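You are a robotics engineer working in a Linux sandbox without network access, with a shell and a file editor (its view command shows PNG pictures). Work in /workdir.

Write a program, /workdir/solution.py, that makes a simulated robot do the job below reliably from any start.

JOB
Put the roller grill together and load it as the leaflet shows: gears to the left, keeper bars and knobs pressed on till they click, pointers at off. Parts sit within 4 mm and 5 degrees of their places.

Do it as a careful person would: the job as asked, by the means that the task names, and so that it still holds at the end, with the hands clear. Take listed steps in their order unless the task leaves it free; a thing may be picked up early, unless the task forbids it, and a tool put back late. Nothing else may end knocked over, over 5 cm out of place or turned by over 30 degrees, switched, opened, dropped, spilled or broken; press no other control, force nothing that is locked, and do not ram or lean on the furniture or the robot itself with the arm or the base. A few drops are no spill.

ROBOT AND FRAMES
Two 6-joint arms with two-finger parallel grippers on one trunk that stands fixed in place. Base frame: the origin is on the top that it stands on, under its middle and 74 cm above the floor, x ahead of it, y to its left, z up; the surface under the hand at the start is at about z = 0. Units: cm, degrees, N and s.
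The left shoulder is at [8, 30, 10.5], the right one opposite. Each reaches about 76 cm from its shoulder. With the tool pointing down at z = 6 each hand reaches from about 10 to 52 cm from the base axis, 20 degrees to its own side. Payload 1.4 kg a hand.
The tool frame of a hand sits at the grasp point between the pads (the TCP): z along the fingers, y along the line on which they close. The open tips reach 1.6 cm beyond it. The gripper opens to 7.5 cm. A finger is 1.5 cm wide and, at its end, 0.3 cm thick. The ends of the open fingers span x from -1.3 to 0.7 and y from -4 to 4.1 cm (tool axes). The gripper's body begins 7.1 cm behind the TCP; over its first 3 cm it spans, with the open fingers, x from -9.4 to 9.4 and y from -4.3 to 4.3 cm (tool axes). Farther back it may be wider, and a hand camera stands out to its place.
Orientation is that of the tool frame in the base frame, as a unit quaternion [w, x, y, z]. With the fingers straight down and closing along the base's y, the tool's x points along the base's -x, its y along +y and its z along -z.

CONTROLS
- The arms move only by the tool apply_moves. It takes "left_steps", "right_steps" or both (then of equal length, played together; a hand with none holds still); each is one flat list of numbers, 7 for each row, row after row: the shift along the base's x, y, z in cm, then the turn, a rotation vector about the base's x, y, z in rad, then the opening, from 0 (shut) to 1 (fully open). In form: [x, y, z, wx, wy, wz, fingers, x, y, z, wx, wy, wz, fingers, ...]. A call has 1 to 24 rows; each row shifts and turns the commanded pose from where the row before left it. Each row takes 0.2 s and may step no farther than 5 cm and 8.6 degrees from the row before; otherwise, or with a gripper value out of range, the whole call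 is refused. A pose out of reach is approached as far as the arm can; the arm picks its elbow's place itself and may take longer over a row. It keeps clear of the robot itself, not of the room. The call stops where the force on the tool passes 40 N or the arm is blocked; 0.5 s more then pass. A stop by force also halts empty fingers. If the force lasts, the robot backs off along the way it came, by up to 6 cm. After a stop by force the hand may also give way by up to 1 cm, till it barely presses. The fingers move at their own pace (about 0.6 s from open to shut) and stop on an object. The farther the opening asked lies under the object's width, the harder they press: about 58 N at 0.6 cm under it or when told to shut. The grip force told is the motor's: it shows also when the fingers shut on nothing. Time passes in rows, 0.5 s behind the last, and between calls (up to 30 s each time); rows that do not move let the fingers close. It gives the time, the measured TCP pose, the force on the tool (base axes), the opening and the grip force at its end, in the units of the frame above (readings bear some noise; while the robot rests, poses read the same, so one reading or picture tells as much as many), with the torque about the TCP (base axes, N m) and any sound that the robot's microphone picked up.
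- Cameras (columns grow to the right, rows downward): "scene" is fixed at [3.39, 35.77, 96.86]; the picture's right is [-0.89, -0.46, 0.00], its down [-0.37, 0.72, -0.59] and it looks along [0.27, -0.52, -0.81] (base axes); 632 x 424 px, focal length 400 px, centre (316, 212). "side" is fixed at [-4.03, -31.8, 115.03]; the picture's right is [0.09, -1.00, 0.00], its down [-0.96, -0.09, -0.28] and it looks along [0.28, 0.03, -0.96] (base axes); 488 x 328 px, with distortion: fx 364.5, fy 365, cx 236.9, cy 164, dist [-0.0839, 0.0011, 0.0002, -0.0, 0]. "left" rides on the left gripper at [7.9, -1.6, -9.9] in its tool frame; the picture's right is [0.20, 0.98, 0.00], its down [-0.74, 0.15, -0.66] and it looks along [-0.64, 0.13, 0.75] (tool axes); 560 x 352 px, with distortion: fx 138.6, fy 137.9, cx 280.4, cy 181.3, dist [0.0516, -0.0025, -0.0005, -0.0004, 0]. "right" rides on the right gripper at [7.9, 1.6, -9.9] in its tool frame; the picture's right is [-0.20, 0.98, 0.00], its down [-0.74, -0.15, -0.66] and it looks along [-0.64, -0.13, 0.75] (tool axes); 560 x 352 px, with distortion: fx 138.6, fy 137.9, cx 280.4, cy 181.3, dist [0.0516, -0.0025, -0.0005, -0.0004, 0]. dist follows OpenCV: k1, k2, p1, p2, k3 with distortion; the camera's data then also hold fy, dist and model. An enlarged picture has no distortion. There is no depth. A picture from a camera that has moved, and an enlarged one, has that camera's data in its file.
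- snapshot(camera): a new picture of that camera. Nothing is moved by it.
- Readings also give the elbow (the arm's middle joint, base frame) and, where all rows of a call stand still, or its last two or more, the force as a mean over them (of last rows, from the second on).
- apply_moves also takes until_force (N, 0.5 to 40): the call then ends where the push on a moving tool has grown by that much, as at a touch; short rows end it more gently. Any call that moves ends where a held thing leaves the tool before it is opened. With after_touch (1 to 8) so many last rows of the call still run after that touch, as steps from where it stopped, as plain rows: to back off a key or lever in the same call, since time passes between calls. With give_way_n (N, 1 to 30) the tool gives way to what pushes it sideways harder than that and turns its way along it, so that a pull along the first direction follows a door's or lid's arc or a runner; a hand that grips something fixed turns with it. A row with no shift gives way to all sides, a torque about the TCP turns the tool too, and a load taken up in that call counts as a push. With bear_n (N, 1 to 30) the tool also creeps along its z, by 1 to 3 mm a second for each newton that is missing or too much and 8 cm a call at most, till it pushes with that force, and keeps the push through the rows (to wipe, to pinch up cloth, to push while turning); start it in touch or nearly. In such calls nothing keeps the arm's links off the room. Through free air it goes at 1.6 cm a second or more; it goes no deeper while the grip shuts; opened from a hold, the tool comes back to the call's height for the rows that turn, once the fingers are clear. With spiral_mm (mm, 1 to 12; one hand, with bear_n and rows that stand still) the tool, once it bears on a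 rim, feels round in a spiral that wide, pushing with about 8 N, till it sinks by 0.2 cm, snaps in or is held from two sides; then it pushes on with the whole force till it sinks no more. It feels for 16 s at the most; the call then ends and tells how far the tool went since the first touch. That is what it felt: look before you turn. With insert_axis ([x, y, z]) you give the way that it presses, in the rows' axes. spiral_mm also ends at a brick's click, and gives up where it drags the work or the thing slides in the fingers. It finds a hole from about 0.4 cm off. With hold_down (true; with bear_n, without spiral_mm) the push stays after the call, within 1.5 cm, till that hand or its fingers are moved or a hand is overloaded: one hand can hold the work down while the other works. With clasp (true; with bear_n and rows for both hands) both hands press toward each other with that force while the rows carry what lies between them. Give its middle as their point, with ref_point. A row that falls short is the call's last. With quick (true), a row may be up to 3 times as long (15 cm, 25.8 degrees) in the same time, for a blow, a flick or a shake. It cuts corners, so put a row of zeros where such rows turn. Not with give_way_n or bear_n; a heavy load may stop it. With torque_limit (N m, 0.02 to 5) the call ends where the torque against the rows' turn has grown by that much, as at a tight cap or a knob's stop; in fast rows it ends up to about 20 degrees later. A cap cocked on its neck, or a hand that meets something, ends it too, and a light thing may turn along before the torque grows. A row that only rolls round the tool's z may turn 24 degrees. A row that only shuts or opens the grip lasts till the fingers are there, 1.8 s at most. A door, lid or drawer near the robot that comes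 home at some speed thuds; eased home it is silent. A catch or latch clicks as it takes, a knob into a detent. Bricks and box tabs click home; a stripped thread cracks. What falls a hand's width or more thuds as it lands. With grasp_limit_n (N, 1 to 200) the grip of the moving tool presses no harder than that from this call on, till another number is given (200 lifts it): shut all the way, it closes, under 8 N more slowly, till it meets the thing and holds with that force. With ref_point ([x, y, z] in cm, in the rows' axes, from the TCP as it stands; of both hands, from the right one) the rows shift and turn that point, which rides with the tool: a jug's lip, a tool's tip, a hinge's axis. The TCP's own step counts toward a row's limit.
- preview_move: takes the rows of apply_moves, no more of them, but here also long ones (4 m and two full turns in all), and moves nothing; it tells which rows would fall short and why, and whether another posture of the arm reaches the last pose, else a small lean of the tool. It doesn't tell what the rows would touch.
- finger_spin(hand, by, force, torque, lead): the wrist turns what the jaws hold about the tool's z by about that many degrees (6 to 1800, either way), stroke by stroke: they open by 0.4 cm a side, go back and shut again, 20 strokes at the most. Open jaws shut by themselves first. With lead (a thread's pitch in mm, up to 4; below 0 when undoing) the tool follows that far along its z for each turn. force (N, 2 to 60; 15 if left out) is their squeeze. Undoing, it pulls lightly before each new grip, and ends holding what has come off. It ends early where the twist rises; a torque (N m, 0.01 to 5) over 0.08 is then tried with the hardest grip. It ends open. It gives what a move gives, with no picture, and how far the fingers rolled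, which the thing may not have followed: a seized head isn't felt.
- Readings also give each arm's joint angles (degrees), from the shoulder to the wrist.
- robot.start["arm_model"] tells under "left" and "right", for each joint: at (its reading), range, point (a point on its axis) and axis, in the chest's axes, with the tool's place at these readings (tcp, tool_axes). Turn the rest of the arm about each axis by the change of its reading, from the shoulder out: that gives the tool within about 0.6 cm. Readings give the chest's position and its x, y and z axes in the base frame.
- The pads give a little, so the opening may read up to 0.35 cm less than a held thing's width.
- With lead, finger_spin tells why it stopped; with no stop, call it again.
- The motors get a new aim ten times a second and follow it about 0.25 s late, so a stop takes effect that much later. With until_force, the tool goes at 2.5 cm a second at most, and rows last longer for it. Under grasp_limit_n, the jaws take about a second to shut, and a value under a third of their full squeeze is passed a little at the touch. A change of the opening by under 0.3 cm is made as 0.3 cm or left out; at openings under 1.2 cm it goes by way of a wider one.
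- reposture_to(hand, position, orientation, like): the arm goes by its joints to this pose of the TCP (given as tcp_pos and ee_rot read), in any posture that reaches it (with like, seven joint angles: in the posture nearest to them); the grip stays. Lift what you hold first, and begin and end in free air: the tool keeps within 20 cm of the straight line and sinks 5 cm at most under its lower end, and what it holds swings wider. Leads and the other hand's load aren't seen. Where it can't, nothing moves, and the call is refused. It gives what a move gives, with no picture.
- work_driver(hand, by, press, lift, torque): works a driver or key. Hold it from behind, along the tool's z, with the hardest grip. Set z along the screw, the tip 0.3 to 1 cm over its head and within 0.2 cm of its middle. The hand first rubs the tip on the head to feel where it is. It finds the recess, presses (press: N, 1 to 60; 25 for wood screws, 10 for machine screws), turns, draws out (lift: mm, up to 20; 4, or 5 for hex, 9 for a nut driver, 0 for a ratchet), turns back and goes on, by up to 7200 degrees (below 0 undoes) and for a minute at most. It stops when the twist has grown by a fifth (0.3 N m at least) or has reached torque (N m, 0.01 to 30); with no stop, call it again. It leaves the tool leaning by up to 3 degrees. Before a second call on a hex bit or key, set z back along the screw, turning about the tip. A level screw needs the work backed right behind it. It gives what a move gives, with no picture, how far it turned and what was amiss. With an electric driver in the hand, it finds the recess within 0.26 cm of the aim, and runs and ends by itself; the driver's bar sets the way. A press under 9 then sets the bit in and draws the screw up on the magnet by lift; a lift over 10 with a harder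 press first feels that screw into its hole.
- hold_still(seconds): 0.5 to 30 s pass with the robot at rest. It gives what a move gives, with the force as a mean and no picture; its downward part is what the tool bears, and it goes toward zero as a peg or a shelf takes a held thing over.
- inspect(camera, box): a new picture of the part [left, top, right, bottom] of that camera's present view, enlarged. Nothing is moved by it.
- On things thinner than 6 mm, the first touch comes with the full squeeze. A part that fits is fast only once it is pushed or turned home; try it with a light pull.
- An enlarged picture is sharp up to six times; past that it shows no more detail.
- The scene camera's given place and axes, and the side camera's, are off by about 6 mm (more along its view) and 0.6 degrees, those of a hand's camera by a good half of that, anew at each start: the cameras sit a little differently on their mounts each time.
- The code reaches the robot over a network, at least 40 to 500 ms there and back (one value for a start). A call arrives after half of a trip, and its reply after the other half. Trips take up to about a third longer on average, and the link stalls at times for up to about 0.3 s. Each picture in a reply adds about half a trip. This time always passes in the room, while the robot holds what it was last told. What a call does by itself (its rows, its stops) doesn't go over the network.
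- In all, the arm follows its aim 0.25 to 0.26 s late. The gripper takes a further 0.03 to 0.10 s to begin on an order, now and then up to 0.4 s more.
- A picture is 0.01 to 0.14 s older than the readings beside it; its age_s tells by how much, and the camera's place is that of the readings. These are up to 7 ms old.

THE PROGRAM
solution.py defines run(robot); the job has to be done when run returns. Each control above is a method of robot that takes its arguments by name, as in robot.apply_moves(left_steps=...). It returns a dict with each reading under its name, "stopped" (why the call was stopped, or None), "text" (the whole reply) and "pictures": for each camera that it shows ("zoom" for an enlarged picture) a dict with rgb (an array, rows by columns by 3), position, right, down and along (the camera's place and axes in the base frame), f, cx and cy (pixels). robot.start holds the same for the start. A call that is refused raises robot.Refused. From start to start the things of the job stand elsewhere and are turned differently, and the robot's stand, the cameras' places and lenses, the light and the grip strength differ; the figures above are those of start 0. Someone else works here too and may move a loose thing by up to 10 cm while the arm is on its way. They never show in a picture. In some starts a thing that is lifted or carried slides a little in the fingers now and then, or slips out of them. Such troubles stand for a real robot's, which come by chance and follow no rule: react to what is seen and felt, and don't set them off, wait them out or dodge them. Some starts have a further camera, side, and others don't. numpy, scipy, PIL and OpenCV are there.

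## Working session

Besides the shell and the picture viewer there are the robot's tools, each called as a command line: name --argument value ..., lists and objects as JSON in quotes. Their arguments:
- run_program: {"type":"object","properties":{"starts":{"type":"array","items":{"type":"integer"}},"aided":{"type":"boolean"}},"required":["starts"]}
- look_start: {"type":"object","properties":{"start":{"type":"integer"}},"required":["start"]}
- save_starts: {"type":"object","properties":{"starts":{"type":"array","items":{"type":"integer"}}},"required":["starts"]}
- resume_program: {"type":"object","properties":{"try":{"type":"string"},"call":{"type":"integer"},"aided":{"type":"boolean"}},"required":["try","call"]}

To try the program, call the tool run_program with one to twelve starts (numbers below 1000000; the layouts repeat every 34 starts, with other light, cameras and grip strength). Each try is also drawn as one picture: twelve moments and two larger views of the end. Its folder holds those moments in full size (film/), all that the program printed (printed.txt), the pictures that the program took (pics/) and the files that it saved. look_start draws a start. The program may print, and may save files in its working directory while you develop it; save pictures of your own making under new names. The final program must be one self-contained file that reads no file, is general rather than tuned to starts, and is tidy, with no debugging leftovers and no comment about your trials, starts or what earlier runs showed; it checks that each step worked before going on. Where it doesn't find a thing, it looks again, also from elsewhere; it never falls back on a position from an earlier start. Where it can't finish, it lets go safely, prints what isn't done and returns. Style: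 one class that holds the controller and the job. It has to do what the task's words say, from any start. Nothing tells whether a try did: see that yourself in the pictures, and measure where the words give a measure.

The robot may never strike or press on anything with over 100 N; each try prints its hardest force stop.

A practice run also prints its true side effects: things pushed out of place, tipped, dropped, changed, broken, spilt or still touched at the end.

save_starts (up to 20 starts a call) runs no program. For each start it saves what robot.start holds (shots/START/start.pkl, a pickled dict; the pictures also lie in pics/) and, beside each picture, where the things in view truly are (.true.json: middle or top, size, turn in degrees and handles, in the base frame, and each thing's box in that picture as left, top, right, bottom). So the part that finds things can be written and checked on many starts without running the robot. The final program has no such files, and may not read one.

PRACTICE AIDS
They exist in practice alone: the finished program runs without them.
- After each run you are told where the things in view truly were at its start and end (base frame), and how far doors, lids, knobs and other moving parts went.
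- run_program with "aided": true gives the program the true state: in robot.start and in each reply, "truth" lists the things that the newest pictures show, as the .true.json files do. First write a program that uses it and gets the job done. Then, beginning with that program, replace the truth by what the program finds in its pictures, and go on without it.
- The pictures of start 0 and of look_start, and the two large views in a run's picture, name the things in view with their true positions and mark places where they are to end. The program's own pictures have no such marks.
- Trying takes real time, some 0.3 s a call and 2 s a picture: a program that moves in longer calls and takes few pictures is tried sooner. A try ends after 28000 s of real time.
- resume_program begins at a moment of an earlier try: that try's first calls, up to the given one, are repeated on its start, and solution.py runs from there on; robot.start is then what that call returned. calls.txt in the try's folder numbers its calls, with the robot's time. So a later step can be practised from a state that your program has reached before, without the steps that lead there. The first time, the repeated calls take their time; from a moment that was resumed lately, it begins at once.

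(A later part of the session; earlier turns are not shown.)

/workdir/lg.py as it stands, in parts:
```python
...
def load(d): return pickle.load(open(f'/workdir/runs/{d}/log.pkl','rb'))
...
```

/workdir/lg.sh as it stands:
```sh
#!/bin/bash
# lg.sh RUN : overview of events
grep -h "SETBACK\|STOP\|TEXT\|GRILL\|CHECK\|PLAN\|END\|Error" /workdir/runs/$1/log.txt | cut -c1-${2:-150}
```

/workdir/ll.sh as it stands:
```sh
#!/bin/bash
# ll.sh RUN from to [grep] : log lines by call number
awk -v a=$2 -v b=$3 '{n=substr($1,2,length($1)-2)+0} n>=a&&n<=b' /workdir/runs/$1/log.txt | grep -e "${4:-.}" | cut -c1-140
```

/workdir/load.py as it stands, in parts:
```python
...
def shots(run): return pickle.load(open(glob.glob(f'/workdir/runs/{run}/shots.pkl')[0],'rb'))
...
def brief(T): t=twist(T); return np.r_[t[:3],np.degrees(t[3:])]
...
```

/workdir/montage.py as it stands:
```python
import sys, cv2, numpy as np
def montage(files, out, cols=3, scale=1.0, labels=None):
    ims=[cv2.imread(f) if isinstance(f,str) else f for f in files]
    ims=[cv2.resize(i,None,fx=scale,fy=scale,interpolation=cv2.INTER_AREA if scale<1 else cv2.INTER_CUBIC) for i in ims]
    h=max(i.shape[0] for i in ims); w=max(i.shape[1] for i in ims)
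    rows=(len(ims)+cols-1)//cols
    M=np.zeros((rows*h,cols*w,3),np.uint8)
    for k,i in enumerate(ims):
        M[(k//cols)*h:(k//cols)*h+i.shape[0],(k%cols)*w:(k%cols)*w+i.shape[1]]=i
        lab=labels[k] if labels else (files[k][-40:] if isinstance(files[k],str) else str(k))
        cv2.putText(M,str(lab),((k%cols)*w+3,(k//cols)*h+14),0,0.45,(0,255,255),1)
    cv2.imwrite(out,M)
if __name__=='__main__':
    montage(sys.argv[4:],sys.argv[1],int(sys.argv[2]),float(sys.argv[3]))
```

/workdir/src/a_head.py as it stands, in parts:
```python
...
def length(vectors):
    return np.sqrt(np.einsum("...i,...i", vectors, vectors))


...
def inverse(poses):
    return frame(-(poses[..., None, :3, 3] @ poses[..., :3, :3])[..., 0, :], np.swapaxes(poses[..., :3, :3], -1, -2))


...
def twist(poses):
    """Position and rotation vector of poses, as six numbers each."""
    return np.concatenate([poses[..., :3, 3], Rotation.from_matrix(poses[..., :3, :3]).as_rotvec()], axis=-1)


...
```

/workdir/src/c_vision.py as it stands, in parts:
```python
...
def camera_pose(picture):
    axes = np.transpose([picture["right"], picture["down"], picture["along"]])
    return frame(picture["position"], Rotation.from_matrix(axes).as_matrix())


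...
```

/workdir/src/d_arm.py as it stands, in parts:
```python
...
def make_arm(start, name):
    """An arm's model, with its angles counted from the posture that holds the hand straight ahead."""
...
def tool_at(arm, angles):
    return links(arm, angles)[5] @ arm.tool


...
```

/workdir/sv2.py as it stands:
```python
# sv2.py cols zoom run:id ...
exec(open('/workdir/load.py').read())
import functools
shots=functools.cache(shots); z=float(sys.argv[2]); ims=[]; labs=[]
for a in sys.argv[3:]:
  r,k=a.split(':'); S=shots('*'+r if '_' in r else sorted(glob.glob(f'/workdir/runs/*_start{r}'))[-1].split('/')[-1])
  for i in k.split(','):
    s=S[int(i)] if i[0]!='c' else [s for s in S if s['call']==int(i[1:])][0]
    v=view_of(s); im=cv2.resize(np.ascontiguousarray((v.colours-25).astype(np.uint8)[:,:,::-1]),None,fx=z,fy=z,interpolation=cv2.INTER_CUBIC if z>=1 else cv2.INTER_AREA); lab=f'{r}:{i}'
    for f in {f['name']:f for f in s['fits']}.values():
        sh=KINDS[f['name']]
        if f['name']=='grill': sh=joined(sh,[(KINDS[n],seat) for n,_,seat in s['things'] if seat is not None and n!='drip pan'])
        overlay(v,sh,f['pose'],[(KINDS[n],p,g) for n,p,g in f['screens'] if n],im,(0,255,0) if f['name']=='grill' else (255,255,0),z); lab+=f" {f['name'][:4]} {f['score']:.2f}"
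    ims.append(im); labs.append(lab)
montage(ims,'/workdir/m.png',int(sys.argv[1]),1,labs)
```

```bash
cd /workdir && ./lg.sh 031_start18 120 | grep -v GRILL | tail -42 | head -30; echo; ./lg.sh 031_start14 120 | grep -v GRILL | tail -22 | head -14
```

```text
[123] PLAN drip pan right 0.97 [28.4 -17.3 0.9 -91]
[197] CHECK drip pan [-0.06 0.02 -0 -0.2 0.2 0.8]
[197] PLAN roller left 0.59 [17.3 45.5 2.2 -50]
[216] SETBACK in mount : the grill isn't where it was seen @ mount present sight_seat sight_seat sight_grill
[230] SETBACK in mount : the grill isn't where it was seen @ mount present sight_seat sight_seat sight_grill
[244] SETBACK in mount : the grill isn't where it was seen @ mount present sight_seat sight_seat sight_grill
[252] SETBACK in bring : the grill isn't where it was seen @ mount mount present sight_seat sight_seat sight_grill
[270] PLAN roller left 0.50 [10.9 1 1.8 -96]
[308] CHECK roller [-0.09 0.07 0.15 -0 -0.4 -0.1]
[308] PLAN roller left 0.53 [38.7 44.3 2.2 -82]
[312] PLAN roller left 0.53 [38.4 44.5 2.8 -81]
[344] CHECK roller [-0.01 0.01 0.18 0 -0.1 -0.2]
[344] PLAN roller left 0.52 [43.1 45.2 2.8 -82]
[387] CHECK roller [-0.09 -0.02 0.14 -0 -0.4 0]
[387] PLAN roller left 0.54 [33.7 43.8 2.9 -82]
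[428] CHECK roller [-0.12 -0.05 0.12 -0 -0.4 0.1]
[428] PLAN roller left 0.60 [29 43 3.1 -82]
[467] CHECK roller [0.02 -0.01 0.17 -0 -0.3 0.1]
[467] PLAN keeper bar right 4.00 [33.6 -35.6 0.7 91] relay [20 -11 0.7 71]
[474] PLAN keeper bar right 4.00 [33.1 -35.1 0.6 91] relay [20 -11 0.7 71]
[492] PLAN keeper bar left 0.33 [19.9 -11 1 71]
[500] SETBACK in bring : the keeper bar isn't where it was seen @ fetch approach sight_loose sight_loose
[511] PLAN keeper bar left 0.33 [20.1 -11 0.8 71]
[520] SETBACK in bring : the keeper bar isn't where it was seen @ fetch approach sight_loose sight_loose
[541] PLAN keeper bar left 0.33 [19.7 -11.3 0.8 71]
[548] SETBACK in bring : the keeper bar isn't where it was seen @ fetch approach sight_loose sight_loose
[593] PLAN keeper bar left 1.80 [33.8 6.5 12.8 172]
[597] SETBACK in bring : the keeper bar isn't where it was seen @ fetch approach sight_loose sight_loose
[633] PLAN keeper bar left 0.33 [19.5 -11.3 0.7 70]
[638] SETBACK in bring : the keeper bar isn't where it was seen @ fetch approach sight_loose sight_loose

[382] PLAN keeper bar left 3.26 [32.2 -19.4 0.3 91]
[388] SETBACK in bring : the keeper bar isn't where it was seen @ fetch approach sight_loose sight_loose
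[399] PLAN keeper bar left 2.72 [32.3 -19 0.7 91]
[408] PLAN keeper bar left 4.51 [31.8 -20 1.4 90]
[414] PLAN keeper bar left 4.68 [32.6 -20 1.4 90]
[447] TEXT heard: snap
[452] CHECK keeper bar [0.13 -0.08 0.04 0.3 0.7 0.1]
[452] PLAN keeper bar right 4.63 [25.4 -35 0.6 104] relay [17 -0.7 0.7 -156]
[467] STOP stopped in row 8 (right hand): the held thing left the tool; the commanded pose is now the measured one
[467] SETBACK in bring : the keeper bar slipped out of the fingers @ fetch lay_down hover travel drive send
[488] PLAN keeper bar left 6.94 [42.4 18.1 9.3 0] relay [17 -4.7 0.7 -60]
[492] PLAN keeper bar left 18.12 [43.1 18.5 9 0] relay [17 -4.7 0.7 -60]
[496] PLAN keeper bar right 6.00 [41.1 18.8 9.9 -1]
[504] PLAN keeper bar left 1.37 [40.5 19.1 9.5 1]
```

```bash
cd /workdir && grep -h " cal \|GRILL" runs/031_start18/log.txt | head -9 | cut -c1-120; ./ll.sh 031_start18 197 230 " v" | cut -c1-100;  ./ll.sh 031_start18 467 520 " v\|FOUND\|fing" | cut -c1-100
```

```text
[53] cal [1.86 0.07 -0.3 -1.3 1.03 0.95] [0.24 -0.38 0.64] [-0.15 -0.14 0.04]
[53] cal [-1.74 0.92 -0.18 3.74 -1.15 2.43] [0.22 -0.06 0.12] [-0.8 -0.3 -0.06]
[53] GRILL [33.6 10.1 -0 -101]
[223] GRILL moved [-0.02 0.15 0.03 0.4 -0.3 -0.1]
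[237] GRILL moved [-0.09 -0.13 0 0 0 0.3]
[252] GRILL moved [0.07 0.13 0 0 0 -0.1]
[267] GRILL moved [-2.65 1.04 0 0 0 4.3]
[504] GRILL moved [-0.42 -0.03 -0.12 -0.1 0.6 0.3]
[523] GRILL moved [-0.03 0.04 0 0 0 0.2]
[197]  v44 grill 0.79/0.63 [-0.03 0.04 -0.03 -0.4 0.3 0.1]
[197]  v44 drip p 0.83/0.64 [-0.06 0.02 -0 -0.2 0.2 0.8]
[205]  v45 first [0.7, 0.67] [-0.25 -0.25 -0.12 -0 -0.2 -0.1]
[207]  v46 roller 0.72/1.00 [-0.03 0.08 -0.03 -0 -0.3 0.2]
[212]  v47 roller 0.72/0.64 [-0.02 -0.03 -0.06 0 0.7 -0.4]
[216]  v48 roller 0.70/0.64 [-0 -0.02 -0.02 -0 -0 -0.5]
[216]  v48 roller 0.70/0.64 [0 -0.01 -0.07 -0 0.1 -0.5]
[216]  v48 grill 0.32/0.33 [-0.96 0.62 -0.4 0.1 0.4 -0.6]
[223]  v49 grill 0.79/0.93 [0.01 -0.18 -0.21 -0.3 -0.1 0.1]
[230]  v50 roller 0.71/0.64 [-0 -0.03 -0.02 -0 0.1 -0.5]
[230]  v50 roller 0.71/0.64 [0.01 -0.01 -0.06 -0 0.2 -0.4]
[230]  v50 grill 0.32/0.33 [0.43 0.21 0.3 -0.3 -0.4 1.6]
[467]  v101 grill 0.72/0.66 [0.17 -0.07 0.12 0.1 -0.6 -0.4]
[467]  v101 roller 0.76/0.77 [0.02 -0.01 0.17 -0 -0.3 0.1]
[474]  v102 first [0.81, 0.81] [0.52 0.48 -0.11 0 0 0.8]
[478]  v103 first [0.79, 0.85] [0.15 -0.14 0.1 0 0 0.2]
[480]  v104 keeper 0.83/0.95 [-0.08 0.01 0.05 0.1 0.9 -0]
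[483]   fingers 0.00 -> 1.50 52.20
[485]  v105 keeper 0.82/0.43 [0.04 -0.04 -0.03 0.6 1.3 -0.3]
[488]  v106 keeper 0.81/0.43 [0.02 -0 -0.02 -0 1.3 -0.3]
[491]   fingers 3.10 -> 3.10 0.00
[500]  v107 first [] [0 0 0 0 0 0]
[504]  v108 grill 0.77/0.94 [0 -0.02 0.03 0.1 -0.1 -0.2]
[511] survey v109 [20 -11 0] missing [0, 0, 0, 0, 0, 0, 0]
[511] FOUND knob[52.4 48.3 1 115]0.84 knob[55.3 42.5 0.6 71]0.82 keep[41.4 -42.6 0.2 73]0.83 brat[53
[520]  v110 first [] [0 0 0 0 0 0]
```

```bash
cd /workdir && ./ll.sh 031_start18 0 53 " v" | cut -c1-100; for r in runs/03[01]_*; do echo -n "${r#runs/} "; grep -h "GRILL moved" $r/log.txt | awk '{gsub(/[\[\]]/,"");d=sqrt($4*$4+$5*$5); if(d>m)m=d} END{printf "%.1f; ", m}'; done
```

```text
[7]  v0 finger 0.59/0.53 [0.14 -0.17 -0.7 -0.1 0.4 -0.3]
[8]  v1 grill 0.69/0.26 [1.45 -0.75 -1.63 5.9 -5.3 1.4]
[8]  v1 grill 0.76/0.88 [0.36 0.57 -0.43 -2.2 -1.9 0.7]
[13]  v2 finger 0.58/0.51 [0.01 -0.01 -0.01 -0.1 0.1 -0.2]
[14]  v3 grill 0.78/0.86 [0.04 0.05 0.13 -0.2 -0.8 0.3]
[17]  v4 grill 0.79/0.91 [-0.41 -0.04 -0.12 -0.1 0.6 0.5]
[20]  v5 grill 0.78/0.99 [0.14 0.01 0.03 0.1 -0.3 -0.3]
[24]  v6 grill 0.81/0.97 [-0.08 -0.1 -0.2 -0.1 0.2 0.1]
[27]  v7 grill 0.40/0.99 [0.76 0.59 0.13 0.4 -0.6 -0.5]
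[27]  v7 grill 0.48/0.64 [-0.69 0.52 -0.14 0.2 0.1 0.3]
[27]  v7 grill 0.75/0.98 [0.24 -0.4 -0.6 -1.1 0.8 0.8]
[33]  v8 finger 0.64/0.52 [0.11 -0.18 -0.06 -0 0.3 -0.1]
[34]  v9 grill 0.80/0.91 [-5 1.3 2.27 3.9 4.5 6.8]
[39]  v10 finger 0.59/0.50 [0.01 -0.01 -0.02 0 0.1 -0.1]
[40]  v11 grill 0.82/0.99 [0.07 0.05 0.75 0 0.9 -0.2]
[43]  v12 grill 0.81/0.99 [0.27 0.28 -0.07 -0.1 -0.2 -0.3]
[47]  v13 grill 0.81/0.98 [0.15 -0.03 -0.12 -0.2 0 -0]
[50]  v14 grill 0.80/0.92 [0.2 0.02 -0.25 -0.1 -0.3 -0.2]
[53]  v15 grill 0.79/0.92 [-0.37 -0.18 0.06 -0.2 0.2 0.3]
030_start1 0.2; 030_start10 0.5; 030_start13 0.6; 030_start17 0.5; 030_start2 0.4; 030_start3 0.3; 030_start5 0.3; 030_start6 0.0; 030_start7 0.4; 030_start8 0.1; 031_start12 0.3; 031_start14 0.5; 031_start15 0.2; 031_start16 0.4; 031_start18 2.8; 031_start19 0.3; 031_start20 0.0; 031_start21 0.0; 031_start22 0.3; 031_start23 0.0; 031_start24 0.0; 031_start25 0.0; 
```

```bash
cd /workdir && python - <<'E'
from load import *
S=shots('031_start18')
for i in (1,3,4,5,6,7,9,11):
    s=S[i]; print(i,s['arm'],np.degrees(s['readings']).round(),np.degrees(s['offsets']).round(1),'guess',brief(s['fits'][0]['guess']).round(1)[[0,1,5]],'fit',brief(s['fits'][-1]['pose']).round(1))
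E
python sv2.py 2 1.0 031_start18:6,7
```

```text
1 left [ -2. -26.  10.  80. -41. -96.] [0. 0. 0. 0. 0. 0.] guess [36.6 32.7 79.9] fit [ 33.2  10.6  -0.4  -3.3   0.5 -99.4]
3 left [-77. -29.  22.  83.  38. 104.] [-0.2 -0.2 -0.3 -1.   1.   1.2] guess [ 34.3  11.3 -99.9] fit [ 34.3  11.2   0.1  -0.8  -0.4 -99.6]
4 left [ -6. -37.   5.  82. -21. 100.] [-0.2  0.  -0.2 -1.1  1.   1.9] guess [  34.4   11.3 -100.2] fit [ 34.4  11.7  -0.1   0.5   0.5 -99.7]
5 left [-38.  -8.  -6.  82.  -6.  -5.] [-0.2 -0.  -0.2 -1.2  0.9  1.5] guess [ 34.3  11.3 -99.8] fit [  34.3   11.2    0.    -0.2   -0.3 -100.1]
6 left [ 25. -37.  21.  80. -41. -84.] [-0.2  0.1 -0.2 -1.2  0.9  1.5] guess [ 34.3  11.3 -99.9] fit [ 34.2  11.4  -0.2   0.1   0.3 -99.8]
7 left [ -49.  -57.   24.   81.    7. -104.] [-0.2  0.2 -0.3 -1.1  0.8  1.5] guess [ 34.3  11.3 -99.9] fit [  32.     9.4   -0.6   -0.1    1.6 -104. ]
9 right [ 30.   2. -10.  76.  27.  96.] [0. 0. 0. 0. 0. 0.] guess [  32.5    9.2 -103.8] fit [ 35.   13.7   2.3   6.8  -0.3 -96.8]
11 right [  76.   12.  -18.   68.  -19. -113.] [-1.1  0.   0.2  4.  -2.   4. ] guess [  33.4    9.9 -102.2] fit [  33.4    9.8    0.7    0.8    0.6 -102.4]
```

View /workdir/m.png

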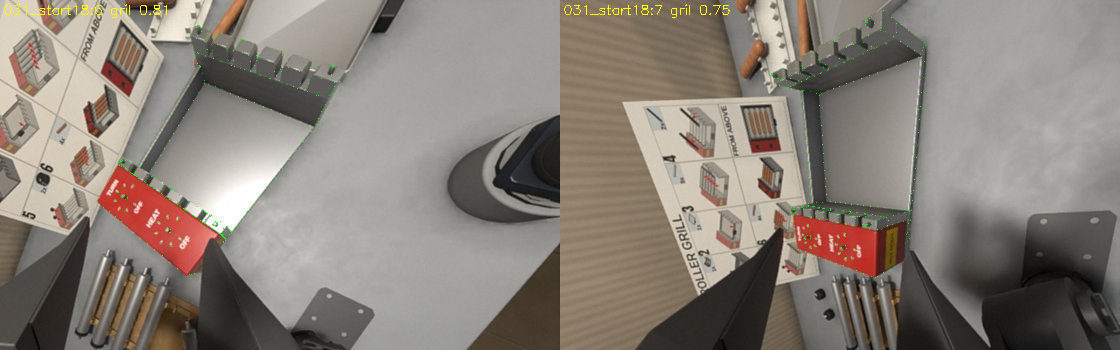

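```bash
cd /workdir && ls runs/031_start18/pics | head -12 | tr '\n' ' '; cat > t39.py <<'E'
from load import *
import json
for run in sys.argv[1:]:
    n=int(run.split('start')[1]); S=shots(run); js=sorted(glob.glob(f'runs/{run}/pics/*.json'))
    js=[j for j in js if 'zoom' in j]; out=[]; base={}
    arms={a:make_arm(pickle.load(open(f'shots/{n%34}/start.pkl','rb')),a) for a in('left','right')}
    for i,(s,j) in enumerate(zip(S,js)):
        m=inverse(tool_at(arms[s['arm']],s['readings']))@camera_pose(json.load(open(j)))
        base.setdefault(s['arm'],[]).append((i,s['call'],twist(inverse(arms[s['arm']].given_mount)@m)))
    for a,v in base.items():
        t=np.array([x[2] for x in v]); d=t-np.median(t,0); e=length(d*(1,1,1,20,20,20))
        out+=[f'{v[k][1]}:{e[k]:.1f}' for k in np.flatnonzero(e>0.35)]+[f'(med {np.median(e):.2f})']
    print(run,len(S),len(js),*out[:14])
E
python t39.py 031_start18 031_start15 031_start14 031_start19 031_start22 030_start3 030_start8; sed -n '23,29p' runs/031_start18/calls.txt
```

```text
000_left.json 000_left.png 000_right.json 000_right.png 000_scene.json 000_scene.png 000_side.json 000_side.png 009_zoom.json 009_zoom.png 010_zoom.json 010_zoom.png 031_start18 203 203 7:4.1 8:4.1 13:4.0 14:4.0 17:4.0 20:4.0 24:4.1 27:4.0 60:4.0 78:34.1 81:50.8 94:16.8 97:32.7 101:40.5
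031_start15 159 159 (med 0.13) (med 0.08)
031_start14 158 158 324:0.4 529:0.4 (med 0.10) 44:0.4 (med 0.09)
031_start19 146 146 (med 0.09) (med 0.06)
031_start22 184 184 (med 0.11) 59:0.4 (med 0.07)
030_start3 231 231 7:10.2 8:10.2 11:10.2 12:10.2 17:10.3 20:10.3 25:10.2 28:10.3 70:10.2 73:10.2 89:67.3 92:35.5 113:80.7 466:74.9
030_start8 202 202 (med 0.09) 832:0.4 (med 0.05)
23 51.1 s apply_moves
24 51.3 s inspect
25 51.7 s preview_move
26 54.8 s apply_moves
27 55.0 s inspect
28 57.2 s preview_move
29 62.1 s apply_moves
```

```bash
cd /workdir; wc -l src/*.py; cat mk.sh; ls runs | tail -8
```

```text
  172 src/a_head.py
  224 src/b_shapes.py
  187 src/c_vision.py
  116 src/d_arm.py
  234 src/e_move.py
  295 src/f_see.py
   84 src/g_plan.py
  243 src/h_job.py
 1555 total
#!/bin/bash
cat /workdir/src/[a-y]_*.py /workdir/dev.py /workdir/$1 > /workdir/solution.py; python -m py_compile /workdir/solution.py
031_start24
031_start25
032_start16
033_start16
034_start16
034_start19
035_start16
036_start16
```

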